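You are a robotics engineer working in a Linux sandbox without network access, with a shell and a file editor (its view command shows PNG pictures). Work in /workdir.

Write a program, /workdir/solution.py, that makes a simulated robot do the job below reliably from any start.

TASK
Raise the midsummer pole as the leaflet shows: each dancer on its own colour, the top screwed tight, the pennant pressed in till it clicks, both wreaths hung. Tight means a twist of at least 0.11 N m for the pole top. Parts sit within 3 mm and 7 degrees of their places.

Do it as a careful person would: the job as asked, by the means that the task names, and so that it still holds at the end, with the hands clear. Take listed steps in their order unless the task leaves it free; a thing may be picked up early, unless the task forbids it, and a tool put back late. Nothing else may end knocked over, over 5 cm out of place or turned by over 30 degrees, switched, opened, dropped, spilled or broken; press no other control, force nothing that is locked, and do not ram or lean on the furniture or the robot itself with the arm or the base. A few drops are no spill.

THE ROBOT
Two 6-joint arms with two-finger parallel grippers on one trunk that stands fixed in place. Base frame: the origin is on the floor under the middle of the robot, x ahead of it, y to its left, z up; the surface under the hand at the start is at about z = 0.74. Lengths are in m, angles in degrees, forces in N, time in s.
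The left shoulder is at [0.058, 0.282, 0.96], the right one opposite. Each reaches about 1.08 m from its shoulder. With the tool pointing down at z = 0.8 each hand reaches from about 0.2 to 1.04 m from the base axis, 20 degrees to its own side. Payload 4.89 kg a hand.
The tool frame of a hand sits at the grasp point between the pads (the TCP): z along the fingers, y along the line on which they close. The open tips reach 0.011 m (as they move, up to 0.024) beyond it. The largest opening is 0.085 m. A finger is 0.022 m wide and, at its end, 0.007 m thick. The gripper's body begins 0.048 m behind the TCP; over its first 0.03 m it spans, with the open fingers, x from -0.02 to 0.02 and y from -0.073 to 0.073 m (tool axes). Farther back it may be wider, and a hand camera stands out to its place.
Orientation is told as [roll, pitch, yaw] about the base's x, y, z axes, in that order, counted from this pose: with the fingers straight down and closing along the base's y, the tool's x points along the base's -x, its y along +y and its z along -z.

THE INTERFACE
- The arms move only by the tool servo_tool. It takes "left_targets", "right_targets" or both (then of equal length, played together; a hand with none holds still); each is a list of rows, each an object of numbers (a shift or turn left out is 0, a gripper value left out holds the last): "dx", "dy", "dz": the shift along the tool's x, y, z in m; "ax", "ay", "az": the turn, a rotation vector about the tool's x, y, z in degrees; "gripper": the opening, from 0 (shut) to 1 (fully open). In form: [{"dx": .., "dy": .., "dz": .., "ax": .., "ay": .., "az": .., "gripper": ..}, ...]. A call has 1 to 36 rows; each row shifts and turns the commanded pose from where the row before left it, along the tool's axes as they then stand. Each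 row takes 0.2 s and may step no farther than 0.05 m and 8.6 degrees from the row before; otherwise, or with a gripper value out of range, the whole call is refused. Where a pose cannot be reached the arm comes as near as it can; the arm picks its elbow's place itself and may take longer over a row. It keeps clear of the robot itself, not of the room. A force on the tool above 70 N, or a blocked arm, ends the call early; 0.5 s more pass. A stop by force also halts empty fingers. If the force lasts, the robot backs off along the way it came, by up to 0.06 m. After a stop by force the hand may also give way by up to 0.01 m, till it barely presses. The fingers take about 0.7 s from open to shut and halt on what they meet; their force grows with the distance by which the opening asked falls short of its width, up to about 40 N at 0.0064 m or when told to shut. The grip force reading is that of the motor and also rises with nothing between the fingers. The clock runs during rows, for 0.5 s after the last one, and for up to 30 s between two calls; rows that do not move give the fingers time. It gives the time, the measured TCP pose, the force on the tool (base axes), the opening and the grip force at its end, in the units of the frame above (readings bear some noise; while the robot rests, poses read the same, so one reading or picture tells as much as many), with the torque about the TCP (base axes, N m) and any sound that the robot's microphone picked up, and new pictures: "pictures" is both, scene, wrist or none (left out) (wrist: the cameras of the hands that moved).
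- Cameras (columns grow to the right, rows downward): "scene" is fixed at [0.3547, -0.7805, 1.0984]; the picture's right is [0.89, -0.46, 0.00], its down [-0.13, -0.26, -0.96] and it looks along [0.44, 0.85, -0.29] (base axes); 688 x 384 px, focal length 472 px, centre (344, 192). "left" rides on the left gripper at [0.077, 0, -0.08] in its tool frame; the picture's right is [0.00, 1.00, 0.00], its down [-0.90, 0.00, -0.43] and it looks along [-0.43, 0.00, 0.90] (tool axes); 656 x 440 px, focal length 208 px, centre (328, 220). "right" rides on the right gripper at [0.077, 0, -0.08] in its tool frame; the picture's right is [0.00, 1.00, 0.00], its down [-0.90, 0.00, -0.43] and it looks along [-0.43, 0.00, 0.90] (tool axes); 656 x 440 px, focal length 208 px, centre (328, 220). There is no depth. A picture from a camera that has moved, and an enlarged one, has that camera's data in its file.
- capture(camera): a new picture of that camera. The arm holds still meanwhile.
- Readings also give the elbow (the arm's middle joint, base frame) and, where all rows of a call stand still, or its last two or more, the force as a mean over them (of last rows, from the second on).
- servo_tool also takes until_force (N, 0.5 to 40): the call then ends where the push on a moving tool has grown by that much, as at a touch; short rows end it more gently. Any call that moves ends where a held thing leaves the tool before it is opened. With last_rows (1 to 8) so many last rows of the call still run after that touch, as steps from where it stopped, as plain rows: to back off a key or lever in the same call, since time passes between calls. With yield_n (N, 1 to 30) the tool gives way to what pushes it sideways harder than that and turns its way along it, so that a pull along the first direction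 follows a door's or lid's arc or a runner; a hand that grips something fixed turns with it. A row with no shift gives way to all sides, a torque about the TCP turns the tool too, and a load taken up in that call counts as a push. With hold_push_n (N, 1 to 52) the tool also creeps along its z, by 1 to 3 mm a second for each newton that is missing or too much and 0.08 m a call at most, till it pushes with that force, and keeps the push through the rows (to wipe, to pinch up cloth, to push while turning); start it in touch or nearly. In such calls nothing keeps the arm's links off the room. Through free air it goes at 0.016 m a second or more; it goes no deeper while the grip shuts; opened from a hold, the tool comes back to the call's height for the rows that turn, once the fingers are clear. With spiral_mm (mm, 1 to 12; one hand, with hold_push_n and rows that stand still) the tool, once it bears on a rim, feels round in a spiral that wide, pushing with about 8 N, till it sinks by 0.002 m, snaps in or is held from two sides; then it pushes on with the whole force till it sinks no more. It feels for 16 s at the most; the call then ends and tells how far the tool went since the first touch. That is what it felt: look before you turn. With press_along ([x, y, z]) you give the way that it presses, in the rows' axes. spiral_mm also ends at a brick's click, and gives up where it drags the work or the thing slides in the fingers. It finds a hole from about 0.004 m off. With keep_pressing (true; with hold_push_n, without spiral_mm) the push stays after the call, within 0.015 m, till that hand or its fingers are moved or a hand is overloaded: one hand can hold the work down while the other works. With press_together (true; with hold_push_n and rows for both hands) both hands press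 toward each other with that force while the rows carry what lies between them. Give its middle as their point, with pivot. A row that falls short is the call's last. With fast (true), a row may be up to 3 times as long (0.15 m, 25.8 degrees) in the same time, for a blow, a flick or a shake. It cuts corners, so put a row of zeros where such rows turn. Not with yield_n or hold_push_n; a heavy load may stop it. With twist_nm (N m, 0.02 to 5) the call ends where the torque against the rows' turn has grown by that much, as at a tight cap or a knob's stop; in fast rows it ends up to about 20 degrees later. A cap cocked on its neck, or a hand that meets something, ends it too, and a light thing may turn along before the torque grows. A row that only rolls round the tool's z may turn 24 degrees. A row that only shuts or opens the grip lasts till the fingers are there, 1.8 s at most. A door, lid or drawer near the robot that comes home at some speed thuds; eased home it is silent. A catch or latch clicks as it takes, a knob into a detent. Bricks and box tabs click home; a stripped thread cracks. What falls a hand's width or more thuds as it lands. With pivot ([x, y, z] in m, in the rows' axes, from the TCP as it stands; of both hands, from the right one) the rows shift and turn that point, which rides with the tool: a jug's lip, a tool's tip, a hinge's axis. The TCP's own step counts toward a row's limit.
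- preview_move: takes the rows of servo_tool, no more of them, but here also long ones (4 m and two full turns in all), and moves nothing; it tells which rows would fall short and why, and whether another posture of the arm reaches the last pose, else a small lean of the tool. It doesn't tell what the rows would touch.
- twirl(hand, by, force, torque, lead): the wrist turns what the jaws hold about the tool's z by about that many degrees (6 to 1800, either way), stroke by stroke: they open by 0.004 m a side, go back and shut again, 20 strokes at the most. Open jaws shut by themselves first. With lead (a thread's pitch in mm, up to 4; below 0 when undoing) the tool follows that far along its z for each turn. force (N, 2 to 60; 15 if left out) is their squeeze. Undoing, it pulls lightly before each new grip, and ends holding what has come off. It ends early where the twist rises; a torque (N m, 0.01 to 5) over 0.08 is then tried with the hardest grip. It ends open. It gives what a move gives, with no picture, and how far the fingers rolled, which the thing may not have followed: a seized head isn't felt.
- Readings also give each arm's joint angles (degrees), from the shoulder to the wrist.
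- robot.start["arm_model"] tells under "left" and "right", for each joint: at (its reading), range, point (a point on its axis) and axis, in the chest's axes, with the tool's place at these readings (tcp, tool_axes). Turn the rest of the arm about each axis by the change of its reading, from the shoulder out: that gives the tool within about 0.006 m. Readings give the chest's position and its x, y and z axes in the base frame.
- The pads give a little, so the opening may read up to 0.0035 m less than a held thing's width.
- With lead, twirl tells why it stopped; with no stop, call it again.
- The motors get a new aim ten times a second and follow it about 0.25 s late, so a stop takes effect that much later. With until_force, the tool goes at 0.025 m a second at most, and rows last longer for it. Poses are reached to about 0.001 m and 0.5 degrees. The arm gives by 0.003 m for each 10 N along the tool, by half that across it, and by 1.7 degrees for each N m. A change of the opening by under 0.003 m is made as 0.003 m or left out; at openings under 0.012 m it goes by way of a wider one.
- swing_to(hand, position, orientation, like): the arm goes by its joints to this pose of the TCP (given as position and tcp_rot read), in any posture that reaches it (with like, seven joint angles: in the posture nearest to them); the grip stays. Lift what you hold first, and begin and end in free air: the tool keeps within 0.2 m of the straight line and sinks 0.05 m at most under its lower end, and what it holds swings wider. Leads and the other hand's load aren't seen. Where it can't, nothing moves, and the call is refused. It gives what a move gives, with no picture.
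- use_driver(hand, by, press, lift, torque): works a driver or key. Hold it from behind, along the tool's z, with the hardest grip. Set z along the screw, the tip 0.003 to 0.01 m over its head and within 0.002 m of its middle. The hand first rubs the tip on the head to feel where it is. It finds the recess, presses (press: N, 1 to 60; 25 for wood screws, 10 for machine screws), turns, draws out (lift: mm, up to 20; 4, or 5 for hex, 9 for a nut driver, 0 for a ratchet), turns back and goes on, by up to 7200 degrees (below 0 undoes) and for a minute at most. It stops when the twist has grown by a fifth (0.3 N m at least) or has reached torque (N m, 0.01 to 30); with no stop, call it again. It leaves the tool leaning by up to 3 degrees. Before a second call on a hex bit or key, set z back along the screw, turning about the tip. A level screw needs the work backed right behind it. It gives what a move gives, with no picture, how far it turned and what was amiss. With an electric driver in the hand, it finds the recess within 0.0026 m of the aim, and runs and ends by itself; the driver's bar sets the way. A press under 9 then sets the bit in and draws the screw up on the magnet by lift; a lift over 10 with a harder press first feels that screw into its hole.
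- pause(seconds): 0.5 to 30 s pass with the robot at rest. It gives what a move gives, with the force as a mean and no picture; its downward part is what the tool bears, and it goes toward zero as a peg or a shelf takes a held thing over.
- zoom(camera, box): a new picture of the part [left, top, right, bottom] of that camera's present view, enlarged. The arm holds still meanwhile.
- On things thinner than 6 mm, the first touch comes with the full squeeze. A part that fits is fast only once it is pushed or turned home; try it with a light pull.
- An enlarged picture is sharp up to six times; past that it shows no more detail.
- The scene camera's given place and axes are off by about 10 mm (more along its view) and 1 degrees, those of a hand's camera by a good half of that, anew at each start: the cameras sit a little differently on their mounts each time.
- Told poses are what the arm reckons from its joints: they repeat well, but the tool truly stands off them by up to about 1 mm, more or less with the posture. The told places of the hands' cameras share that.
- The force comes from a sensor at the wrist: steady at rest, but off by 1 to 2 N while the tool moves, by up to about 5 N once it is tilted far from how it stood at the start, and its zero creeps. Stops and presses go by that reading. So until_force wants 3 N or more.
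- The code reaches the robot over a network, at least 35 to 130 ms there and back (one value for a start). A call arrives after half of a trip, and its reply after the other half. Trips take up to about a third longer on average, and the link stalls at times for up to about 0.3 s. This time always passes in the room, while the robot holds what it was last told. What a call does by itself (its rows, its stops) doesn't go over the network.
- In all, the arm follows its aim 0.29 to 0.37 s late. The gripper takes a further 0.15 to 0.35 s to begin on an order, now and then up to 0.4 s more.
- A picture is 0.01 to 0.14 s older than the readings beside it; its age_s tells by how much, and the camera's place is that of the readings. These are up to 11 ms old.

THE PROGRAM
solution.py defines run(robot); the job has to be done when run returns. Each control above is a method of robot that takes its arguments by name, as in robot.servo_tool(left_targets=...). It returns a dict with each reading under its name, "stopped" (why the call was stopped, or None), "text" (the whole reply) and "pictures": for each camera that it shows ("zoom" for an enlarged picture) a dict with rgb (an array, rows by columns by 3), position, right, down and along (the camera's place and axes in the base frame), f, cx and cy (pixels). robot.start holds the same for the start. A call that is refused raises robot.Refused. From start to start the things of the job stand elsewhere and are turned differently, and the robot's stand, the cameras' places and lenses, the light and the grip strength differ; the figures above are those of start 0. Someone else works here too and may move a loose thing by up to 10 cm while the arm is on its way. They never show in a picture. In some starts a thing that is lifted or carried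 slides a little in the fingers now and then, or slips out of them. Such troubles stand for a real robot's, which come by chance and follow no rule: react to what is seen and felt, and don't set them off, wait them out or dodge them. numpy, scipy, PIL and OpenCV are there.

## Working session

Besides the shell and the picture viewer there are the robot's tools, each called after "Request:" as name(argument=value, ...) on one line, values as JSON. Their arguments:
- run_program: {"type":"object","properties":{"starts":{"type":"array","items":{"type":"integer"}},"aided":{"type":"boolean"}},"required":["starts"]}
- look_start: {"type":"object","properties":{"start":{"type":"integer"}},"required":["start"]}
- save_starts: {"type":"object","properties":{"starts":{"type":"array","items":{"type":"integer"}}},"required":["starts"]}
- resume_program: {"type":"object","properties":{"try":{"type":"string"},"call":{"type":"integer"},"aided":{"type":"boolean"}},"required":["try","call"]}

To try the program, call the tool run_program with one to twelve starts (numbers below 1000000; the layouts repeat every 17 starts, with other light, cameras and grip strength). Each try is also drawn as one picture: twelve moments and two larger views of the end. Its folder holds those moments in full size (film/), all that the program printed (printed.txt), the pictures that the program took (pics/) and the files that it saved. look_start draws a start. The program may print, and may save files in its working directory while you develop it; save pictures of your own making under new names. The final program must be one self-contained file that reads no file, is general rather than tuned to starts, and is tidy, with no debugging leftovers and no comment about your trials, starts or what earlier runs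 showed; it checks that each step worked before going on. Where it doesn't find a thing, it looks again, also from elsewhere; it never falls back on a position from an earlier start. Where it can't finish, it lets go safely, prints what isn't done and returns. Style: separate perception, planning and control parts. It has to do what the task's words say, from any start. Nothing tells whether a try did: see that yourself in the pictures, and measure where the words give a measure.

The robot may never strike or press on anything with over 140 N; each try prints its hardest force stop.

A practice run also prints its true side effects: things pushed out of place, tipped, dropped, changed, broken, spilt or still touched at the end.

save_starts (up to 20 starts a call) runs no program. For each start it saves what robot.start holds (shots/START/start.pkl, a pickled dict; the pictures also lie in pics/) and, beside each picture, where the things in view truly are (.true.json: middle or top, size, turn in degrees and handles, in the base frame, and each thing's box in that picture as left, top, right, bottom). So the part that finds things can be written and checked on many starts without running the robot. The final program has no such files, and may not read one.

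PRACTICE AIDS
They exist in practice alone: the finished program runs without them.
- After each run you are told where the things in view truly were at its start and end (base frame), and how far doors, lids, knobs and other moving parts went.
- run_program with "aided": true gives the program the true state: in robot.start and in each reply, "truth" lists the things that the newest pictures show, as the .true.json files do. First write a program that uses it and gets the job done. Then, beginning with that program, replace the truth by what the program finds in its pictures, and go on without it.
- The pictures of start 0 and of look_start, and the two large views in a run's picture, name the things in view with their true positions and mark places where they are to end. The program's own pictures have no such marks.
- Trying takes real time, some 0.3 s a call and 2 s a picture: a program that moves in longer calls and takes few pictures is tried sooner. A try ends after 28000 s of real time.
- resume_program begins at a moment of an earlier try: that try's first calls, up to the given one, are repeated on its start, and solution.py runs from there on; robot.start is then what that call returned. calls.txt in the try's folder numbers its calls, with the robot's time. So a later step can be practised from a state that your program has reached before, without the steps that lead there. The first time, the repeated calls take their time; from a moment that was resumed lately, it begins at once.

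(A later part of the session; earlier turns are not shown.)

```bash
cd /workdir; wc -l src/*; cat src/a_geometry* src/b_mesh*
```

```text
   112 src/a_geometry.py
    98 src/b_mesh.py
   182 src/c2_table.py
   111 src/c_parts.py
   179 src/d2_sight.py
   385 src/d_vision.py
   524 src/e_plan.py
   146 src/f_control.py
   583 src/g_job.py
  2320 total
"""Raises the midsummer pole: dancers, pole, crossbar, top, pennant, wreaths."""
import functools
import itertools
from collections import namedtuple

import cv2
import numpy as np
from scipy import ndimage
from scipy.optimize import least_squares
from scipy.spatial import cKDTree
from scipy.spatial.transform import Rotation

# =============================================================================
# GEOMETRY: poses are 4 x 4 matrices, lengths in m, angles in degrees
# =============================================================================
MM = 0.001
X, Y, Z = np.eye(3)
DOWN = np.diag([-1.0, 1.0, -1.0])       # tool axes at roll = pitch = yaw = 0


def norm(v):
    return float(np.linalg.norm(v))


def unit(v):
    return np.asarray(v, float) / max(norm(v), 1e-12)


def wrap(angle, period=360.0):
    return (angle + period / 2) % period - period / 2


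def heading(v):
    return float(np.degrees(np.arctan2(v[1], v[0])))


def level(angle):
    """The level unit vector with that heading."""
    return np.array([np.cos(np.radians(angle)), np.sin(np.radians(angle)), 0.0])


def angle_between(a, b):
    return float(np.degrees(np.arccos(np.clip(unit(a) @ unit(b), -1, 1))))


def turn(axis, angle=1.0):
    """Rotation matrix of the rotation vector axis * angle."""
    return cv2.Rodrigues(np.asarray(axis, float) * np.radians(angle))[0]


def turn_vector(rot):
    return np.degrees(Rotation.from_matrix(rot).as_rotvec())


def turn_onto(a, b):
    """The least rotation that takes direction a to direction b."""
    return turn(unit(np.cross(a, b)), angle_between(a, b))


def pose(place=(0, 0, 0), rot=None):
    out = np.eye(4)
    out[:3, 3] = place
    if rot is not None:
        out[:3, :3] = rot
    return out


def inverse(frame):
    return pose(-frame[:3, :3].T @ frame[:3, 3], frame[:3, :3].T)


def apply(frame, points):
    return np.asarray(points, float) @ frame[:3, :3].T + frame[:3, 3]


def shifted(frame, shift):
    """The pose moved by a shift given in base axes."""
    return pose(frame[:3, 3] + shift, frame[:3, :3])


def backed(tool, distance):
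    """The pose moved back along its own z."""
    return shifted(tool, -distance * tool[:3, 2])


def turned(frame, rot, centre):
    """The pose turned about a point; rot and centre are in base axes."""
    return pose(centre + rot @ (frame[:3, 3] - centre), rot @ frame[:3, :3])


def gap(a, b):
    """Distance and angle between two poses."""
    return norm(a[:3, 3] - b[:3, 3]), norm(turn_vector(a[:3, :3].T @ b[:3, :3]))


def between(a, b, share):
    """The pose that lies that share of the straight way from a to b."""
    rot = a[:3, :3] @ turn(turn_vector(a[:3, :3].T @ b[:3, :3]), share)
    return pose(a[:3, 3] + share * (b[:3, 3] - a[:3, 3]), rot)


def axes_from(z, y):
    """Right-handed axes with this z, and a y as near to the given one as may be."""
    z = unit(z)
    x = unit(np.cross(y, z))
    return np.column_stack([x, np.cross(z, x), z])


def tool_axes(yaw, lean=0.0):
    """Tool pointing down, leaning away from its camera's side by lean."""
    return turn(Z, yaw) @ turn(Y, -lean) @ DOWN


# =============================================================================
# MODELS: the parts as coloured triangle meshes (drawn in mm)
# =============================================================================
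PAINTS = ("green", "leaf", "wood", "brass", "dark", "skin", "red", "blue", "yellow", "purple", "white",
          "brown", "slate", "hidden")
PAINT = {name: index for index, name in enumerate(PAINTS)}


def skin_over(rings, paints, closed=True):
    """Triangles between successive rings of points; one paint for each band."""
    rings = np.asarray(rings, float)
    count = rings.shape[1]
    here = np.arange(count if closed else count - 1)
    ahead = (here + 1) % count
    faces, colours = [], []
    for band in range(len(rings) - 1):
        low, high = band * count, (band + 1) * count
        faces += [np.c_[low + here, low + ahead, high + ahead], np.c_[low + here, high + ahead, high + here]]
        colours += [PAINT[paints if isinstance(paints, str) else paints[band]]] * (2 * len(here))
    return rings.reshape(-1, 3), np.vstack(faces), np.array(colours)


def lathe(profile, paints, sides=24):
    """Solid of revolution about z; the profile lists (radius, height) from below."""
    angles = np.arange(sides) * 2 * np.pi / sides
    return skin_over([np.c_[r * np.cos(angles), r * np.sin(angles), np.full(sides, z)] for r, z in profile], paints)


def block(profile, paints):
    """Solid of rectangular section; the profile lists (half length, half width, height)."""
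    return skin_over([[(a, b, z), (-a, b, z), (-a, -b, z), (a, -b, z)] for a, b, z in profile], paints)


def box(half_length, half_width, low, high, paint):
    return block([(0, 0, low), (half_length, half_width, low), (half_length, half_width, high), (0, 0, high)], paint)


def torus(radius, tube, paint, sides=24, facets=8):
    angles = np.arange(facets + 1) * 2 * np.pi / facets
    return lathe(zip(radius + tube * np.cos(angles), tube * np.sin(angles)), paint, sides)


def garland(start, end, tube, turns):
    """Two cords wound about z, from one (radius, height) to another."""
    rings = []
    for t in np.linspace(0, 1, 12 * turns + 1):
        radius, height = np.array(start) * (1 - t) + np.array(end) * t
        out = level(360 * turns * t)
        along = unit(np.cross(Z, out) * 2 * np.pi * radius * turns + Z * (end[1] - start[1]))
        across = np.cross(along, out)
        rings.append([radius * out + Z * height + tube * way for way in (0.8 * out, across, -0.8 * out, -across)])
    return [placed(skin_over(rings, "leaf"), rot=turn(Z, side)) for side in (0, 180)]


def placed(piece, place=(0, 0, 0), rot=None):
    return apply(pose(place, rot), piece[0]), piece[1], piece[2]


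class Model:
    """A mesh with its edges, and points spread over its surface."""

    def __init__(self, *pieces):
        points, faces, paints = [], [], []
        for piece_points, piece_faces, piece_paints in pieces:
            _, first, same = np.unique(np.round(piece_points, 5) + 0.0, axis=0, return_index=True, return_inverse=True)
            order = np.argsort(first)
            merged = np.argsort(order)[same.ravel()][piece_faces]
            whole = (merged != np.roll(merged, 1, axis=1)).all(axis=1)
            faces.append(merged[whole] + sum(map(len, points)))
            paints.append(piece_paints[whole])
            points.append(piece_points[first[order]] * MM)
        self.points, self.faces, self.paints = np.vstack(points), np.vstack(faces), np.concatenate(paints)
        corners = self.points[self.faces]
        normals = np.cross(corners[:, 1] - corners[:, 0], corners[:, 2] - corners[:, 0])
        self.areas = np.linalg.norm(normals, axis=1) / 2
        self.normals = normals / np.maximum(2 * self.areas, 1e-15)[:, None]
        self.middles = corners.mean(axis=1)
        self.centre = (self.points.min(axis=0) + self.points.max(axis=0)) / 2
        self.radius = np.linalg.norm(self.points - self.centre, axis=1).max()
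        sharing = {}
        for index, face in enumerate(self.faces):
            for a, b in zip(face, np.roll(face, 1)):
                sharing.setdefault((min(a, b), max(a, b)), []).append(index)
        self.edges = np.array(list(sharing))
        self.edge_faces = np.array([(pair[0], pair[-1]) for pair in sharing.values()])
        self.spots, self.spot_faces = self.spread(700)
        self.cloud = self.spread(int(np.clip(self.areas.sum() / 0.0035 ** 2, 100, 1500)))[0]
        self.grain = 0.35 * np.sqrt(self.areas.sum() / len(self.cloud))

    def spread(self, count):
        """Points spread evenly over the surface, and the faces they lie on."""
        steps = (np.arange(count) + 0.5) / count
        faces = np.searchsorted(np.cumsum(self.areas) / self.areas.sum(), steps)
        u, v = np.sqrt((np.arange(count) * 0.754877) % 1), (np.arange(count) * 0.569840) % 1
        weights = np.c_[1 - u, u * (1 - v), u * v]
        return np.einsum("nk,nkd->nd", weights, self.points[self.faces[faces]]), faces
```

```bash
cd /workdir; cat src/c_parts* src/c2_table*
```

```text
COLOURS = ("purple", "red", "blue", "yellow", "white")      # in their order round the foot
PEG_RING, PEG_ANGLES, FOOT_TOP, PEG_TOP = 0.053, (18, 90, 162, 234, 306), 0.022, 0.032
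TENON, SHOULDER, STUD_TOP = 0.0175, 0.1675, 0.1915          # heights on the pole
BAR_THICK, PIN_START, PIN_END = 0.012, 0.065, 0.0847
HOOK = 0.0723                                               # from the crossbar's middle to a hung eyelet's
TOP_HEIGHT, SOCKET, PENNANT_HEIGHT = 0.0546, 0.015, 0.063
THREAD_START = 0.0037                                       # how far the top stands over its seat before it is turned
EYE = 0.0353                                                # from a wreath's middle to its eyelet's
EYES_APART = 42.5                                           # the angle between a dancer's eyes


def foot_model():
    pieces = [lathe([(0, 0), (75, 0), (75, 19.8), (72.8, 22), (0, 22)], "green", 48),
              block([(8.1, 5.1, 22.05), (0, 0, 22.05)], "dark")]
    for colour, angle in zip(COLOURS, PEG_ANGLES):
        place = PEG_RING / MM * level(angle)
        pieces.append(placed(lathe([(15.05, 22.1), (0, 22.1)], colour, 32), place))
        pieces.append(placed(lathe([(4.2, 22), (4.2, 31), (3, 32.2), (0, 32.2)], "hidden", 8), place))
    return Model(*pieces)


def dancer_model(colour):
    profile = [(0, 0), (11.4, 0), (11.38, 17.2), (11.15, 20), (9.7, 29.9), (5.6, 34.8), (8.4, 38.3), (8.88, 46),
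               (4, 52.1), (0, 52.1)]
    return Model(lathe(profile, [colour, colour, "dark", colour, colour] + ["skin"] * 4),
                 placed(torus(7.9, 1.32, "leaf", 16, 6), (0, 0, 48.6)))


def pole_model():
    return Model(block([(0, 0, 0), (7, 4, 0), (7.8, 4.8, 1), (7.8, 4.8, 17.5)], "wood"),
                 lathe([(0, 17.5), (10.5, 17.5), (9.5, 167.5), (0, 167.5)], "wood"),
                 box(6.4, 3.8, 167.5, 177.5, "wood"),
                 lathe([(2.95, 177.5), (2.95, 190.2), (1.9, 191.6), (0, 191.6)], "brass", 12),
                 *garland((9.9, 20.7), (9.55, 163.1), 2.05, 4))


def crossbar_model():
    pin = lathe([(2.85, 65), (2.85, 78), (4, 82.4), (2.5, 84.7), (0, 84.7)], "brass", 12)
    wood = block([(0, 0, 0), (6.85, 4.3, 0), (63.9, 9, 0), (64.9, 10, 1), (64.9, 10, 11), (63.9, 9, 12),
                  (6.85, 4.3, 12), (0, 0, 12)], ["dark"] + ["green"] * 5 + ["dark"])
    return Model(wood, placed(pin, (0, 0, 6), turn(Y, 90)), placed(pin, (0, 0, 6), turn(Y, -90)))


def top_model():
    profile = [(0, 0), (3, 0), (13, 0), (13, 19.7), (8.6, 26.1), (8.6, 42.7), (10.4, 44.7), (10.4, 53.1), (8.9, 54.6),
               (0, 54.6)]
    return Model(lathe(profile, ["dark"] + ["wood"] * 4 + ["brass"] * 4),
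                 *garland((9.2, 25.7), (9, 40.7), 1.75, 1))


def cloth(corners, paint):
    """A flat piece, 3 mm thick, in the x-z plane."""
    middle = np.mean(corners, axis=0)
    rings = [[(x, y, z) for x, z in ring] for ring, y in
             (([middle] * 3, 1.5), (corners, 1.5), (corners, -1.5), ([middle] * 3, -1.5))]
    return skin_over(rings, paint)


def pennant_model():
    return Model(lathe([(0, 0), (3.1, 0), (3.1, 55.8), (4.15, 59.6), (2.4, 63), (0, 63)], "white", 12),
                 cloth([(3, 29), (52, 43.3), (3, 43.3)], "yellow"), cloth([(3, 43.3), (52, 43.3), (3, 55.8)], "blue"))


def wreath_model():
    """The ring lies in the x-z plane; the eyelet is up, and its bore runs along x."""
    eyelet = lathe([(6.6, -4), (8.2, -4), (8.2, 4), (6.6, 4), (6.6, -4)], "brass", 20)
    pieces = [placed(torus(23.05, 5, "leaf", 16, 8), rot=turn(X, 90)), placed(eyelet, (0, 0, EYE / MM), turn(Y, 90))]
    for index, side in itertools.product(range(8), (90, -90)):
        flower = lathe([(0, 4.1), (3.7, 5.1), (0, 6.1)], "white" if index % 2 else "yellow", 8)
        pieces.append(placed(flower, turn(Y, 45 * index) @ (23.05 * Z), turn(X, side)))
    return Model(*pieces)


def rack_model():
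    return Model(box(64, 22, 0, 24, "brown"))


def stand_model():
    pin = lathe([(3, 50), (3, 65), (4, 68), (0, 70)], "brass", 8)
    return Model(box(30, 22, 0, 10, "brown"), box(8, 8, 10, 107, "brown"), box(50, 8, 107, 119, "brown"),
                 placed(pin, (0, 0, 113), turn(Y, 90)), placed(pin, (0, 0, 113), turn(Y, -90)))


def feeder_model():
    return Model(box(60, 54, 0, 74, "slate"), placed(box(38, 57, 74.5, 75.5, "white"), (0, -28, 0)))


def leaflet_model():
    """The leaning sheet with its large green figures; y points away from the reader."""
    pieces = [placed(box(210, 150, -2, 0, "white"), (0, 150, 0))]
    for x, y, wide, high in ((139, 68, 40, 40), (-160, 194, 36, 21), (20, 33, 30, 16)):
        points, faces, paints = lathe([(1, 0.2), (0, 0.2)], "green")
        pieces.append((points * (wide, high, 1) + (x, y, 0), faces, paints))
    return Model(*[placed(piece, rot=turn(X, 63)) for piece in pieces])


def tip_reach(width):
    """How far the finger tips stand out beyond the TCP at that opening."""
    return np.sqrt(0.057 ** 2 - (width / 2 - 0.005) ** 2) - 0.0325


def fingers_model(width):
    """What the hand puts in its own camera's way (tool frame)."""
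    half, tip = width / 2 / MM, tip_reach(width) / MM
    pieces = [box(20, 45, -110, -47, "hidden")]
    for side in (1, -1):
        pieces.append(placed(box(11, 6.5, tip - 37, tip, "hidden"), (0, side * (half + 6.5), 0)))
        pieces.append(placed(box(16, 17, -90, tip - 35, "hidden"), (0, side * (half + 17), 0)))
    return Model(*pieces)



# =============================================================================
# THE PARTS: how each lies about, how it may be held, and where it belongs
# =============================================================================
Grip = namedtuple("Grip", "tool width cost point")      # tool pose and point of touch, both in the part's frame
TIP_GAP = 0.0015                                        # between a finger's corner and what lies under it
CAMERA = pose((0.0765, 0, -0.08), axes_from((-0.4292, 0, 0.9032), (-0.9032, 0, -0.4292)))   # as built, tool frame


def grips_at(point, closing, approach, width, depth, cost, aside=0.0):
    """The two grips, camera to either side, whose tips reach depth beyond the point."""
    place = point + approach * (depth - tip_reach(width)) + aside * np.cross(closing, approach)
    return [Grip(pose(place, axes_from(approach, way * closing)), width, cost, point) for way in (1, -1)]


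def flat_grips(point, closing, down, width, floor, tilts, cost=0.0):
    """Grips, tilted about the closing line, on a part whose point lies only floor above the ground."""
    grips = []
    for tilt in tilts:
        aside, slant = np.clip(0.0003 * tilt, -0.007, 0.007), np.radians(abs(tilt))
        depth = (floor - TIP_GAP - (0.011 - abs(aside)) * np.sin(slant)) / np.cos(slant)
        grips += grips_at(point, closing, turn(closing, tilt) @ down, width, depth, cost + abs(tilt) / 10, aside)
    return grips


def round_grips(width, ways, count=12, first=0.0):
    """Grips from all round on a turned part; ways lists (tilt from its axis, height, depth, cost).

    Those cost more in which the camera would see the part end-on."""
    grips = []
    for (tilt, height, depth, cost), index in itertools.product(ways, range(count)):
        closing = level(first + 360 * index / count)
        both = grips_at(height * Z, closing, turn(closing, tilt) @ -Z, width, depth, cost)
        grips += [grip._replace(cost=cost + 2.5 * (abs(unit(grip.tool[:3, :3] @ CAMERA[:3, 3])[2]) > 0.9))
                  for grip in (both if tilt else both[:1])]
    return grips


def end_grips(length):
    """Grips by both ends on a turned part that lies on its side."""
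    return flat_grips(length / 2 * Z, Z, turn(Y, -3) @ X, length, 0.0105, (0, 15, -15, 30, -30, 45, -45), 2)


def resting(model, rot=np.eye(3), lift=0.0):
    """The model, so turned, with its middle over the origin and its lowest point at lift."""
    middle = rot @ model.centre
    return pose((-middle[0], -middle[1], lift - (model.points @ rot[2]).min()), rot)


def spins(count):
    return [pose(rot=turn(Z, 360 * index / count)) for index in range(count)]


class Part:
    """What is known of a thing beforehand."""

    def __init__(self, model, key):
        self.model = model
        self.key = key                  # the paint by which it is sought
        self.laid = [resting(model)]    # how it is laid out for the job
        self.fallen = []                # how else it may come to lie
        self.grips = []                 # by which it can be fitted
        self.spare_grips = []           # by which it can only be moved about
        self.twins = spins(1)           # the turns that leave it the same
        self.looks = spins(1)           # those of them that change its pattern
        self.parent, self.seat = None, None
        self.entry = 0.0                # the length of the straight move into its seat
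        self.stiff = 0.0                # how much of that, at the end, takes force

    @property
    def round(self):
        return len(self.twins) > 4

    def lying(self, slope, angles=(0,), lift=0.0):
        return [resting(self.model, turn(Y, slope) @ turn(Z, angle), lift) for angle in angles]

    def squared(self, frame):
        """A round part's pose, spun so that its y is level; it is that to which its grips refer."""
        if not self.round:
            return frame
        return pose(frame[:3, 3], axes_from(frame[:3, 2], Y if abs(frame[2, 2]) > 0.9 else np.cross(Z, frame[:3, 2])))

    def nearest(self, frame, goal):
        """Of the poses that are the same as goal for this part, the one that is turned least from frame."""
        if self.round:
            return pose(goal[:3, 3], turn_onto(frame[:3, 2], goal[:3, 2]) @ frame[:3, :3])
        return min((goal @ twin for twin in self.twins), key=lambda same: gap(frame, same)[1])


def foot_part():
    part = Part(foot_model(), "purple")
    pegs = [PEG_RING * level(angle) + (FOOT_TOP + 0.006) * Z for angle in PEG_ANGLES]
    for a, b in zip(pegs, pegs[1:] + pegs[:1]):
        part.grips += flat_grips((a + b) / 2, unit(b - a), -Z, 0.0701, 0.006, (0, 10, -10, 20, -20))
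    return part


def dancer_part(colour, angle):
    part = Part(dancer_model(colour), "skin" if colour == "white" else colour)
    part.fallen, part.twins = part.lying(92), spins(12)
    part.grips = round_grips(0.0228, ((0, 0.017, 0.0094, 0), (15, 0.017, 0.008, 0.7), (30, 0.017, 0.007, 1.5),
                                      (45, 0.013, 0.003, 3)))
    part.spare_grips = end_grips(0.052) + round_grips(0.0228, ((70, 0.016, 0.005, 2), (90, 0.016, 0.009, 1)))
    part.spare_grips += round_grips(0.0228, ((38, 0.02, 0.008, 3), (46, 0.022, 0.008, 3.5), (55, 0.022, 0.008, 4)), 24)
    part.spare_grips += round_grips(0.0178, [(tilt, 0.043, 0.004, 4.5) for tilt in (36, 42, 48, 55, 62)], 24)
    part.parent, part.seat, part.entry = "foot", pose(PEG_RING * level(angle) + FOOT_TOP * Z), PEG_TOP - FOOT_TOP
    return part


def pole_part():
    part = Part(pole_model(), "brass")
    part.laid, part.twins = [resting(part.model, lift=0.0065)], spins(2)
    part.fallen = part.lying(90.4, (0, 45, 90, 135), -0.001)
    part.grips = round_grips(0.0204, ((0, 0.143, 0.0174, 0), (20, 0.143, 0.012, 1.5), (45, 0.135, 0.0015, 4),
                                      (70, 0.135, 0.005, 4)), 16, 11.25)
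    part.grips += round_grips(0.0204, ((90, 0.135, 0.005, 4),), 32)
    part.spare_grips = round_grips(0.0204, ((90, 0.09, 0.005, 1), (70, 0.09, 0.003, 3), (110, 0.09, 0.003, 3)), 32)
    part.parent, part.seat, part.entry = "foot", pose((FOOT_TOP - TENON) * Z), TENON
    return part


def crossbar_part():
    part = Part(crossbar_model(), "brass")
    part.twins, tilts = spins(2), (0, 15, -15, 30, -30)
    part.grips = flat_grips(0.006 * Z, Y, -Z, 0.0199, 0.0055, tilts)
    for along in (0.03, -0.03, 0.05, -0.05):
        part.spare_grips += flat_grips(0.006 * Z + along * X, Y, -Z, 0.0199, 0.0055, tilts, 40 * abs(along))
    part.parent, part.seat, part.entry = "pole", pose(SHOULDER * Z), STUD_TOP - SHOULDER
    return part


def top_part():
    part = Part(top_model(), "brass")
    part.laid, part.fallen = part.lying(94, (0, 60, 120)), [resting(part.model)]
    part.twins, part.looks = spins(12), spins(6)[:3]
    part.grips = round_grips(0.0259, ((0, 0.012, 0.0074, 0), (20, 0.012, 0.006, 1), (48, 0.012, 0.0035, 2),
                                      (66, 0.013, 0.006, 2), (86, 0.014, 0.009, 2)))
    part.spare_grips = end_grips(TOP_HEIGHT) + round_grips(0.0259, ((106, 0.013, 0.006, 2), (126, 0.012, 0.004, 3)))
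    height = SHOULDER + BAR_THICK + THREAD_START
    part.parent, part.seat, part.entry = "pole", pose(height * Z), STUD_TOP - height
    return part


def pennant_part():
    part = Part(pennant_model(), "blue")
    part.laid, part.fallen = [resting(part.model, turn(Y, 2.1), 0.0059)], part.lying(89, (90, 270))
    part.grips = flat_grips(0.04 * Z, Y, -Z, 0.006, 0.0185, (0, 15, -15))
    for down in (Y, -Y):
        part.grips += flat_grips(0.0175 * Z, X, down, 0.006, 0.0034, (0,), 3)
    part.parent, part.seat, part.entry = "top", pose((TOP_HEIGHT - SOCKET) * Z), SOCKET
    part.stiff = 0.006
    return part


def wreath_part():
    part = Part(wreath_model(), "yellow")
    part.laid, part.twins = [resting(part.model, turn(X, 86), -0.0015)], spins(2)
    for bore in (X, -X):
        down, middle = turn(bore, -4) @ np.cross(Z, bore), np.zeros(3)
        part.grips += flat_grips(middle, bore, down, 0.056, 0.006, (0, -10, -20))
        for angle in (0, 22.5, -22.5, 45, -45):
            part.spare_grips += flat_grips(middle, turn(down, angle) @ bore, down, 0.056, 0.006,
                                           (0, 10, -10, 20, -20, 30, -30, 40, -40), abs(angle) / 45)
        for angle in range(45, 316, 45):
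            out = turn(down, angle) @ np.cross(bore, down)
            part.spare_grips += flat_grips(0.0212 * out, out, down, 0.0135, 0.006, (0,), 3)
    part.parent, part.seat = "crossbar", pose((HOOK, 0, BAR_THICK / 2 - 0.0007 - EYE))
    part.entry = PIN_END - HOOK + 0.004
    return part


FIXTURES = {"leaflet": Part(leaflet_model(), "green"), "rack": Part(rack_model(), "brown"),
            "stand": Part(stand_model(), "brown"), "feeder": Part(feeder_model(), "slate")}
DANCERS = {colour + " dancer": dancer_part(colour, angle) for colour, angle in zip(COLOURS, PEG_ANGLES)}
WREATHS = dict.fromkeys(("left wreath", "right wreath"), wreath_part())
PARTS = {**FIXTURES, "foot": foot_part(), **DANCERS, "pole": pole_part(), "crossbar": crossbar_part(),
         "top": top_part(), "pennant": pennant_part(), **WREATHS}
ORDER = [name for name, part in PARTS.items() if part.parent]
POLE_HOLDS = round_grips(0.0204, ((70, 0.115, 0.0124, 0), (58, 0.112, 0.0124, 1)), 16, 11.25)
SCREW_GRIP = PARTS["top"].grips[0]
TURN_GRIP = round_grips(0.0228, ((0, 0.018, 0.002, 0),))[0]     # on a fitted dancer, high above its neighbours
```

```bash
cd /workdir; cat src/d_vision*
```

```text
# =============================================================================
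# PERCEPTION: pictures, colours, and the fitting of models to pictures
# =============================================================================
# Each paint as (log red/green, log blue/green, log brightness) against the table top, and its spread.
SHADES = np.array([
    [(-0.34, -0.33, -0.62), (0.14, 0.17, 0.55)],    # green
    [(-0.40, -0.29, -0.88), (0.19, 0.20, 0.55)],    # leaf
    [(0.08, -0.15, -0.12), (0.07, 0.12, 0.35)],     # wood
    [(0.18, -0.66, -0.50), (0.16, 0.38, 0.55)],     # brass
    [(-0.20, -0.20, -1.80), (0.35, 0.35, 0.65)],    # dark
    [(0.15, -0.09, -0.08), (0.09, 0.13, 0.35)],     # skin
    [(1.00, -0.03, -0.78), (0.32, 0.25, 0.45)],     # red
    [(-0.44, 0.58, -0.72), (0.27, 0.22, 0.45)],     # blue
    [(0.16, -1.00, -0.32), (0.12, 0.38, 0.38)],     # yellow
    [(0.29, 0.70, -0.68), (0.18, 0.24, 0.45)],      # purple
    [(-0.02, 0.06, 0.03), (0.06, 0.08, 0.34)],      # white
    [(0.32, -0.30, -0.65), (0.14, 0.20, 0.45)],     # brown
    [(-0.10, 0.17, -1.26), (0.16, 0.22, 0.55)],     # slate
    [(0.00, 0.00, -9.00), (0.10, 0.10, 0.10)],      # hidden
])


def shade_of(rgb):
    """Colours that are already divided by the table's colour, as shades."""
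    logs = np.log(np.maximum(rgb, 0) + 0.04)
    bright = np.log(np.maximum(rgb.mean(axis=-1), 0) + 0.04)
    return np.stack([logs[..., 0] - logs[..., 1], logs[..., 2] - logs[..., 1], bright], axis=-1)


def likeness(shade, paint, gloom=0.0):
    """From 0 to 1: how well a shade goes with a paint (an index, or an array of them) that may lie in gloom."""
    miss = shade - SHADES[paint, 0]
    miss[..., 2] -= np.clip(miss[..., 2], -gloom, 0)
    return np.exp(-0.5 * np.maximum(((miss / SHADES[paint, 1]) ** 2).sum(axis=-1) - 2.0, 0))


def tint_of(rgb):
    """How a colour stands out from the table top and its shadows; strong colours are toned down."""
    tint = shade_of(rgb)
    tint[..., 2] = 0.35 * np.minimum(tint[..., 2] + 0.25, 0)
    return tint / np.sqrt(np.linalg.norm(tint, axis=-1, keepdims=True) + 0.15)


def paint_colours(paints):
    """The colours of paints against the table top; -1 is the table itself."""
    shade = np.where(np.asarray(paints)[..., None] < 0, 0.0, SHADES[paints, 0])
    rgb = np.exp(shade[..., [0, 2, 1]] * [1, 0, 1])
    return np.maximum(rgb / rgb.mean(axis=-1, keepdims=True) * np.exp(shade[..., 2:]) - 0.04, 0)


def exposure(rgb):
    """How bright the table top comes out in a picture that is divided by its usual colour."""
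    shade = shade_of(rgb[::6, ::6])
    plain = (np.abs(shade[..., 0]) < 0.08) & (np.abs(shade[..., 1]) < 0.1) & (shade[..., 2] > -0.7)
    return float(np.clip(np.exp(np.median(shade[plain][:, 2])), 0.7, 1.4)) if plain.mean() > 0.1 else 1.0


class View:
    """A picture with the pose of the camera that took it."""

    def __init__(self, picture, camera, table_colour):
        self.rgb = np.asarray(picture["rgb"], np.float32)[..., :3] / np.asarray(table_colour, np.float32)
        self.rgb /= exposure(self.rgb)
        self.f = picture["f"]
        self.middle = np.array([picture["cx"], picture["cy"]])
        self.size = np.array(self.rgb.shape[1::-1])
        self.camera = camera
        self.side, self.tool = None, None       # the hand that bears the camera, and its pose
        self.in_hand = []           # (model, pose) of its fingers and of what they hold
        self.screens = []           # (model, pose) of all things that may hide what is sought
        self.gloom = 0.0            # how much darker than in the open what is sought may be (log)
        self.blurred, self.tints, self.explained = {}, None, set()

    @property
    def eye(self):
        return self.camera[:3, 3]

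    def project(self, points):
        """Pixels and depths of points in the base frame."""
        local = (np.asarray(points) - self.eye) @ self.camera[:3, :3]
        return self.f * local[..., :2] / np.maximum(local[..., 2:], 1e-3) + self.middle, local[..., 2]

    def rays(self, pixels):
        flat = (np.asarray(pixels, float) - self.middle) / self.f
        return np.concatenate([flat, np.ones_like(flat[..., :1])], axis=-1) @ self.camera[:3, :3].T

    def on_level(self, pixels, height):
        """Where the rays through pixels meet a level plane."""
        rays = self.rays(pixels)
        return self.eye + rays * ((height - self.eye[2]) / np.minimum(rays[..., 2:], -1e-3))

    def within(self, pixels, margin=1.0):
        return ((pixels > margin) & (pixels < self.size - margin)).all(axis=-1)

    def colours(self, pixels, blur=0.0):
        blur = round(blur * 2) / 2
        if blur not in self.blurred:
            self.blurred[blur] = cv2.GaussianBlur(self.rgb, (0, 0), blur) if blur else self.rgb
        image = self.blurred[blur]
        spot = np.clip(pixels - 0.5, 0, self.size - 1.001)
        col, row = spot[..., 0].astype(int), spot[..., 1].astype(int)
        u, v = (spot[..., 0] - col)[..., None], (spot[..., 1] - row)[..., None]
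        return ((image[row, col] * (1 - u) + image[row, col + 1] * u) * (1 - v)
                + (image[row + 1, col] * (1 - u) + image[row + 1, col + 1] * u) * v)


def cast(view, things, pixels):
    """Depth and paint of the nearest of the posed models at each pixel (inf and -1 where there is none)."""
    depths, paints = np.full(len(pixels), np.inf), np.full(len(pixels), -1)
    for model, frame in things:
        spots, depth = view.project(apply(frame, model.points))
        if not len(pixels) or (spots.min(0) > pixels.max(0)).any() or (spots.max(0) < pixels.min(0)).any():
            continue
        facing = ((apply(inverse(frame), view.eye) - model.middles) * model.normals).sum(axis=1) > 0
        shown = np.flatnonzero(facing & (depth[model.faces] > 0.004).all(axis=1))
        corners = spots[model.faces[shown]]
        low, high = corners.min(axis=1), corners.max(axis=1)
        u, v = pixels[:, :1], pixels[:, 1:]
        pixel, face = np.nonzero((u >= low[:, 0]) & (u <= high[:, 0]) & (v >= low[:, 1]) & (v <= high[:, 1]))
        to = corners[face] - pixels[pixel, None]
        ahead, behind = np.roll(to, -1, axis=1), np.roll(to, 1, axis=1)
        shares = ahead[..., 0] * behind[..., 1] - ahead[..., 1] * behind[..., 0]
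        total = shares.sum(axis=1, keepdims=True)
        shares = shares / np.where(np.abs(total) < 1e-9, np.nan, total)
        hit = (shares >= -1e-6).all(axis=1)
        pixel, face = pixel[hit], shown[face[hit]]
        found = 1 / (shares[hit] / depth[model.faces[face]]).sum(axis=1)
        nearer = np.flatnonzero(found < depths[pixel])
        nearer = nearer[np.argsort(-found[nearer])]
        depths[pixel[nearer]], paints[pixel[nearer]] = found[nearer], model.paints[face[nearer]]
    return depths, paints


def outline(view, model, frame, count=260):
    """Visible points on the model's outlines and colour borders.

    Gives the points (model frame), their pixels, the outward normals there and the paints within and without."""
    facing = ((apply(inverse(frame), view.eye) - model.middles) * model.normals).sum(axis=1) > 0
    one, other = model.edge_faces.T
    border = facing[one] & facing[other] & ((model.paints[one] != model.paints[other]) | (one == other))
    edges = np.flatnonzero((facing[one] != facing[other]) | border)
    ends = model.points[model.edges[edges]]
    spots, _ = view.project(apply(frame, ends))
    along = spots[:, 1] - spots[:, 0]
    lengths = np.linalg.norm(along, axis=1) * view.within(spots, -0.5 * view.size.max()).any(axis=1) + 1e-9
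    count = int(np.clip(lengths.sum() / 2, 1, count))
    marks = (np.arange(count) + 0.5) / count * lengths.sum()
    which = np.searchsorted(np.cumsum(lengths), marks)
    share = 1 - (np.cumsum(lengths)[which] - marks) / lengths[which]
    points = ends[which, 0] + share[:, None] * (ends[which, 1] - ends[which, 0])
    pixels, depths = view.project(apply(frame, points))
    normals = along[which, ::-1] * [1, -1] / lengths[which, None]
    step = 0.00035 * view.f / np.maximum(depths, 0.01)[:, None] * normals
    hits, paints = cast(view, [(model, frame)], np.vstack([pixels - step, pixels + step]))
    hits, paints = hits.reshape(2, -1), paints.reshape(2, -1)
    flip = np.abs(hits[1] - depths) < np.abs(hits[0] - depths)
    normals[flip] *= -1
    inner, outer = np.where(flip, paints[::-1], paints)
    good = (inner != outer) & (inner >= 0) & (hits.min(axis=0) > depths - 0.004) & view.within(pixels, 3)
    good &= (inner != PAINT["hidden"]) & (outer != PAINT["hidden"]) & (depths > 0.02)
    if view.screens:
        around = np.vstack([pixels + 0.0015 * view.f / np.maximum(depths, 0.01)[:, None] * way
                            for way in ((1, 0), (-1, 0), (0, 1), (0, -1))])
        good &= cast(view, view.screens, around)[0].reshape(4, -1).min(axis=0) > depths + 0.004
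    return points[good], pixels[good], normals[good], inner[good], outer[good]


def find_edges(view, pixels, normals, inner, outer, reach):
    """Seeks, along each normal, the step between the two paints. Gives offsets (px) and their merits."""
    stride = max(0.5, reach / 12)
    side = 5 if stride < 0.75 else 3
    count = int(np.ceil(reach / stride)) + side
    offsets = np.arange(-count, count + 1) * stride
    spots = pixels[:, None] + offsets[None, :, None] * normals[:, None]
    tangents = (normals[:, ::-1] * [1, -1])[:, None] * max(1.0, stride)
    profile = sum(view.colours(spots + way * tangents, 0.5 * stride if stride > 1 else 0) for way in (-1, 0, 1)) / 3
    windows = np.lib.stride_tricks.sliding_window_view(profile, 2 * side + 1, axis=1)
    before, after = windows[..., :side // 2 + 1].mean(axis=-1), windows[..., -(side // 2 + 1):].mean(axis=-1)
    shade_in, shade_out = shade_of(before), shade_of(after)
    contrast = np.linalg.norm((shade_in - shade_out) * [2.5, 2.5, 1.0], axis=-1)
    across = unit_rows(before - after)
    slope = ((windows[..., side - 1] - windows[..., side + 1]) * across).sum(axis=-1)
    merit = likeness(shade_in, inner[:, None], view.gloom) * (1.3 - likeness(shade_out, inner[:, None], view.gloom))
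    merit *= np.where(outer[:, None] < 0, 1.0, likeness(shade_out, outer[:, None], view.gloom))
    merit *= contrast / (contrast + 0.35) * view.within(spots[:, side:-side])
    centres = offsets[side:-side]
    sharp = np.sqrt(np.clip(slope / np.maximum(np.linalg.norm(before - after, axis=-1), 0.08), 0, 1))
    best = np.argmax(merit * sharp * np.exp(-0.5 * (centres / reach) ** 2), axis=1)
    rows = np.arange(len(best))
    fall = -np.diff(np.einsum("nck,nc->nk", windows[rows, best], across[rows, best]), axis=1)
    fall = np.maximum(fall - 0.3 * fall.max(axis=1, keepdims=True), 0) + 1e-9
    fine = (fall * (np.arange(2 * side) - side + 0.5)).sum(axis=1) / fall.sum(axis=1) * stride
    return centres[best] + fine, merit[rows, best]


def unit_rows(vectors):
    return vectors / np.maximum(np.linalg.norm(vectors, axis=-1, keepdims=True), 1e-9)


def match(view, model, frame, reach):
    """Model points, the edge pixels found for them within reach (m), normals and merits."""
    points, pixels, normals, inner, outer = outline(view, model, frame)
    if not len(points):
        return points, pixels, normals, np.zeros(0)
    scale = view.f / max(view.project(apply(frame, points))[1].mean(), 0.02)
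    offsets, merits = find_edges(view, pixels, normals, inner, outer, max(1.5, reach * scale))
    return points, pixels + offsets[:, None] * normals, normals, np.where(merits > 0.08, merits, 0)


class Fit:
    """A model's pose, the share of its outline that was found in place, and how much the pictures resemble it."""

    def __init__(self, frame, support, score):
        self.frame, self.support, self.score = frame, support, score
        self.facing = None      # of a dancer: the heading in which it looks


def fit(views, model, frame, spread, reaches=(0.006, 0.003, 0.0015, 0.0008, 0.0005), axes=np.eye(3), pivot=None,
        spin=0.0):
    """Fits the model's pose to the views.

    spread says how far the pose may be off: three shifts (m) and three turns (degrees) along axes, about pivot.
    spin is a further turn about the model's own z."""
    pivot = apply(frame, model.centre) if pivot is None else pivot
    spread = np.maximum(np.r_[spread[:3], np.radians(spread[3:]), np.radians(spin)], 1e-7)
    change, now, support = np.zeros(7), frame, 0.0
    for reach in reaches:
        matches = [(view, *match(view, model, now, reach)) for view in views]
        if sum(np.count_nonzero(found[-1]) for found in matches) < 8:
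            return Fit(now, 0.0, 0.0)
        for _ in range(4):
            slopes, misses, merits, slack = [], [], [], []
            for view, points, edges, normals, merit in matches:
                world = apply(now, points)
                pixels, depths = view.project(world)
                pull = np.c_[normals, -(normals * (pixels - view.middle)).sum(axis=1) / view.f] @ view.camera[:3, :3].T
                slopes.append(np.c_[pull @ axes, np.cross(world - pivot - axes @ change[:3], pull) @ axes,
                                    np.cross(world - now[:3, 3], pull) @ now[:3, 2]])
                misses.append(((edges - pixels) * normals).sum(axis=1) * depths / view.f)
                merits.append(merit)
                slack.append(np.maximum(0.4 * reach, 0.5 * depths / view.f))
            slopes, misses, merits, slack = map(np.concatenate, (slopes, misses, merits, slack))
            weights = merits / (1 + (misses / slack) ** 2) ** 2 / (2 * slack) ** 2
            normal = slopes.T @ (slopes * weights[:, None]) + np.diag(spread ** -2)
            change += np.linalg.solve(normal, slopes.T @ (weights * misses) - change / spread ** 2)
            now = shifted(turned(frame, turn(np.degrees(axes @ change[3:6])), pivot), axes @ change[:3])
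            now = now @ pose(rot=turn(Z, np.degrees(change[6])))
        support = np.mean((merits > 0) & (np.abs(misses) < np.maximum(1.6 * slack, 0.0004)))
    return Fit(now, float(support), resemblance(views, model, now))


def resemblance(views, model, frame):
    """Up to 1: how well the model explains what stands out from the known things; nan if it is out of sight."""
    agree = total = seen = 0.0
    for view in views:
        pixels, depths = view.project(apply(frame, model.points))
        if depths.min() < 0.02:
            continue
        scale = view.f / depths.mean()
        low, high = np.clip([pixels.min(axis=0) - 0.005 * scale, pixels.max(axis=0) + 0.005 * scale], 0, view.size)
        step = max(0.001 * scale, 1.0, np.sqrt(np.prod(high - low) / 4000))
        grid = np.stack(np.meshgrid(*(np.arange(a, b, step) for a, b in zip(low, high))), axis=-1)
        if min(grid.shape[:2]) < 4:
            continue
        (depth, paint), (other_depth, other_paint) = (
            [out.reshape(grid.shape[:2]) for out in cast(view, things, grid.reshape(-1, 2))]
            for things in ([(model, frame)], view.screens))
        shows = depth < other_depth + 0.001
        shows &= np.isfinite(depth)
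        both = np.where(shows, paint, other_paint)
        margin = np.ones((2 * int(0.003 * scale / step + 1) + 1,) * 2)
        used = (cv2.dilate(shows.astype(np.uint8), margin) > 0) & (shows | ~np.isfinite(depth))
        used &= cv2.dilate((both == PAINT["hidden"]).astype(np.uint8), np.ones((3, 3))) == 0
        drawn, known = (tint_of(cv2.GaussianBlur(paint_colours(paints), (0, 0), max(0.7, 1.2 / step)))
                        for paints in (both, np.where(shows & (other_paint == PAINT["hidden"]), -1, other_paint)))
        drawn, shown = (drawn - known)[used], (tint_of(view.colours(grid, min(0.6 * step, 4))) - known)[used]
        area = (step / scale) ** 2
        agree += 2 * area * (drawn * shown).sum()
        total += area * (drawn ** 2 + shown ** 2).sum()
        seen = max(seen, area * (used & shows).sum())
    return agree / total if seen > 0.04 * model.areas.sum() else np.nan


def blank_known(view):
    """Works out the view's tints, and blanks them where they are those of the known things."""
    known = {(id(model), (inverse(view.camera) @ frame).tobytes()): (model, frame) for model, frame in view.screens}
    if view.tints is None or view.explained - set(known):
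        view.tints, view.explained = tint_of(cv2.GaussianBlur(view.rgb, (0, 0), 0.7)), set()
    for model, frame in (thing for mark, thing in known.items() if mark not in view.explained):
        pixels = view.project(apply(frame, model.points))[0]
        low, high = np.clip([pixels.min(axis=0) - 3, pixels.max(axis=0) + 3], 0, view.size).astype(int)
        if (high - low).min() > 3:
            grid = np.stack(np.meshgrid(*(np.arange(a, b, 2) + 1.0 for a, b in zip(low, high))), axis=-1)
            lots = np.array_split(grid.reshape(-1, 2), grid.size // 8000 + 1)
            paints = np.concatenate([cast(view, [(model, frame)], lot)[1] for lot in lots]).reshape(grid.shape[:2])
            tints = view.tints[low[1]:high[1], low[0]:high[0]]
            for paint in np.unique(paints[paints >= 0]):
                where = cv2.dilate(np.kron(paints == paint, np.ones((2, 2))).astype(np.uint8), np.ones((5, 5))) > 0
                alike = tints @ unit(tint_of(paint_colours(paint))) > 0.8 * np.linalg.norm(tints, axis=-1)
                tints[where[:len(tints), :tints.shape[1]] & (alike | (paint == PAINT["hidden"]))] = 0
    view.explained = set(known)


def probes(model, rest, count):
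    """A few spots of each paint of a resting model, and some just off its surface: points, normals, paints."""
    points, normals = apply(rest, model.spots), model.normals[model.spot_faces] @ rest[:3, :3].T
    paints = model.paints[model.spot_faces]
    usable = (normals[:, 2] > -0.4) & (paints != PAINT["hidden"])
    weights = np.cumsum(usable / np.sqrt(np.bincount(paints)[paints]))
    on = np.searchsorted(weights, (np.arange(count) + 0.5) / count * weights[-1])
    beside = points + 0.004 * normals
    off = np.flatnonzero(usable & (normals[:, 2] < 0.7) & (cKDTree(points).query(beside)[0] > 0.0035))
    off = off[np.linspace(0, len(off) - 1, min(count // 2, len(off))).astype(int)]
    return np.r_[points[on], beside[off]], normals[np.r_[on, off]], np.r_[paints[on], np.full(len(off), -1)]


def agreement(view, points, normals, paints, places, yaws):
    """A quick resemblance, from probes alone, for many places and yaws at once."""
    turns = Rotation.from_euler("z", yaws[:, None], degrees=True).as_matrix()
    pixels = view.project(places[:, None] + points @ turns.transpose(0, 2, 1))[0]
    facing = np.einsum("nk,nkd->nd", unit_rows(view.eye - places - points.mean(axis=0) * Z), turns) @ normals.T
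    weights = np.maximum(np.where(paints < 0, 1.5 - 3 * np.abs(facing), facing), 0)
    col, row = np.moveaxis(np.clip(pixels, 0, view.size - 1).astype(int), -1, 0)
    shown, drawn = view.tints[row, col] * view.within(pixels)[..., None], tint_of(paint_colours(paints))
    agree = np.einsum("nk,nkd,kd->n", weights, shown, drawn)
    return 2 * agree / (np.einsum("nk,nkd,nkd->n", weights, shown, shown) + weights @ (drawn ** 2).sum(axis=1) + 1e-6)


def best_by_cell(places, scores, cell, each, count):
    """Indices of the best scores, with only so many from each cell of the table."""
    cells = np.round(places[:, :2] / cell) @ [1, 1e4]
    order = np.lexsort((-scores, cells))
    order = order[np.arange(len(order)) - np.searchsorted(cells[order], cells[order]) < each]
    return order[np.argsort(-scores[order])[:count]]


def proposals(view, model, rest, key, allowed, grain):
    """Poses, with their quick scores, that put a spot of the key paint on a pixel of about that colour."""
    keyed = np.flatnonzero(model.paints[model.spot_faces] == PAINT[key])
    points = apply(rest, model.spots[keyed])
    anchor = points[np.argmax(model.normals[model.spot_faces[keyed]] @ rest[2, :3] + 20 * points[:, 2])]
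    sought = tint_of(paint_colours(PAINT[key]))
    along = view.tints @ unit(sought)
    like = (along > 0.45 * norm(sought)) & (along > 0.85 * np.linalg.norm(view.tints, axis=-1))
    ground = view.on_level(np.argwhere(like)[:, ::-1] + 0.5, anchor[2])
    ground = ground[np.unique(np.round(ground[:, :2] / grain) @ [1, 1e4], return_index=True)[1]]
    ground = ground[allowed(ground)]
    if not len(ground):
        return []
    steps = int(np.clip(1.2 * np.pi * np.linalg.norm(apply(rest, model.points)[:, :2], axis=1).max() / grain, 8, 90))
    circle = np.arange(steps) * 360 / steps
    places = (ground[:, None] - np.array([turn(Z, yaw) @ anchor for yaw in circle])).reshape(-1, 3)
    yaws = np.tile(circle, len(ground))
    for count, each, keep in ((20, 60, 2500), (160, 2, 40)):
        probed = probes(model, rest, count)
        scores = np.concatenate([agreement(view, *probed, places[at:at + 5000], yaws[at:at + 5000])
                                 for at in range(0, len(places), 5000)])
        best = best_by_cell(places, scores, 5 * grain, each, keep)
        places, yaws, scores = places[best], yaws[best], scores[best]
    return [(score, pose(place, turn(Z, yaw)) @ rest) for score, place, yaw in zip(scores, places, yaws)]


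def distinct(model, entries, spacing, count):
    """The best of the (score, pose) entries, leaving out those that are close to a better one."""
    kept, marks = [], np.zeros((0, 8, 3))
    for score, frame in sorted(entries, key=lambda entry: -entry[0]):
        mark = apply(frame, model.spots[::len(model.spots) // 8][:8])
        if len(kept) < count and (np.linalg.norm(marks - mark, axis=-1).max(axis=-1) > spacing).all():
            kept.append((score, frame))
            marks = np.vstack([marks, mark[None]])
    return kept


def search(views, model, rests, key, allowed, grain=0.003):
    """The likeliest poses, best first, of a model that rests in one of the given ways and may be turned at will."""
    for view in views:
        blank_known(view)
    entries = [entry for view, rest in itertools.product(views, rests)
               for entry in proposals(view, model, rest, key, allowed, grain)]
    entries = distinct(model, entries, grain, 400)
    places = np.array([apply(frame, model.centre) for _, frame in entries]).reshape(-1, 3)
    chosen = best_by_cell(places, np.array([score for score, _ in entries]), 15 * grain, 4, 30)
    entries = [(np.nan_to_num(resemblance(views, model, entries[index][1])), entries[index][1]) for index in chosen]
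    return distinct(model, entries, 4 * grain, 8)
```

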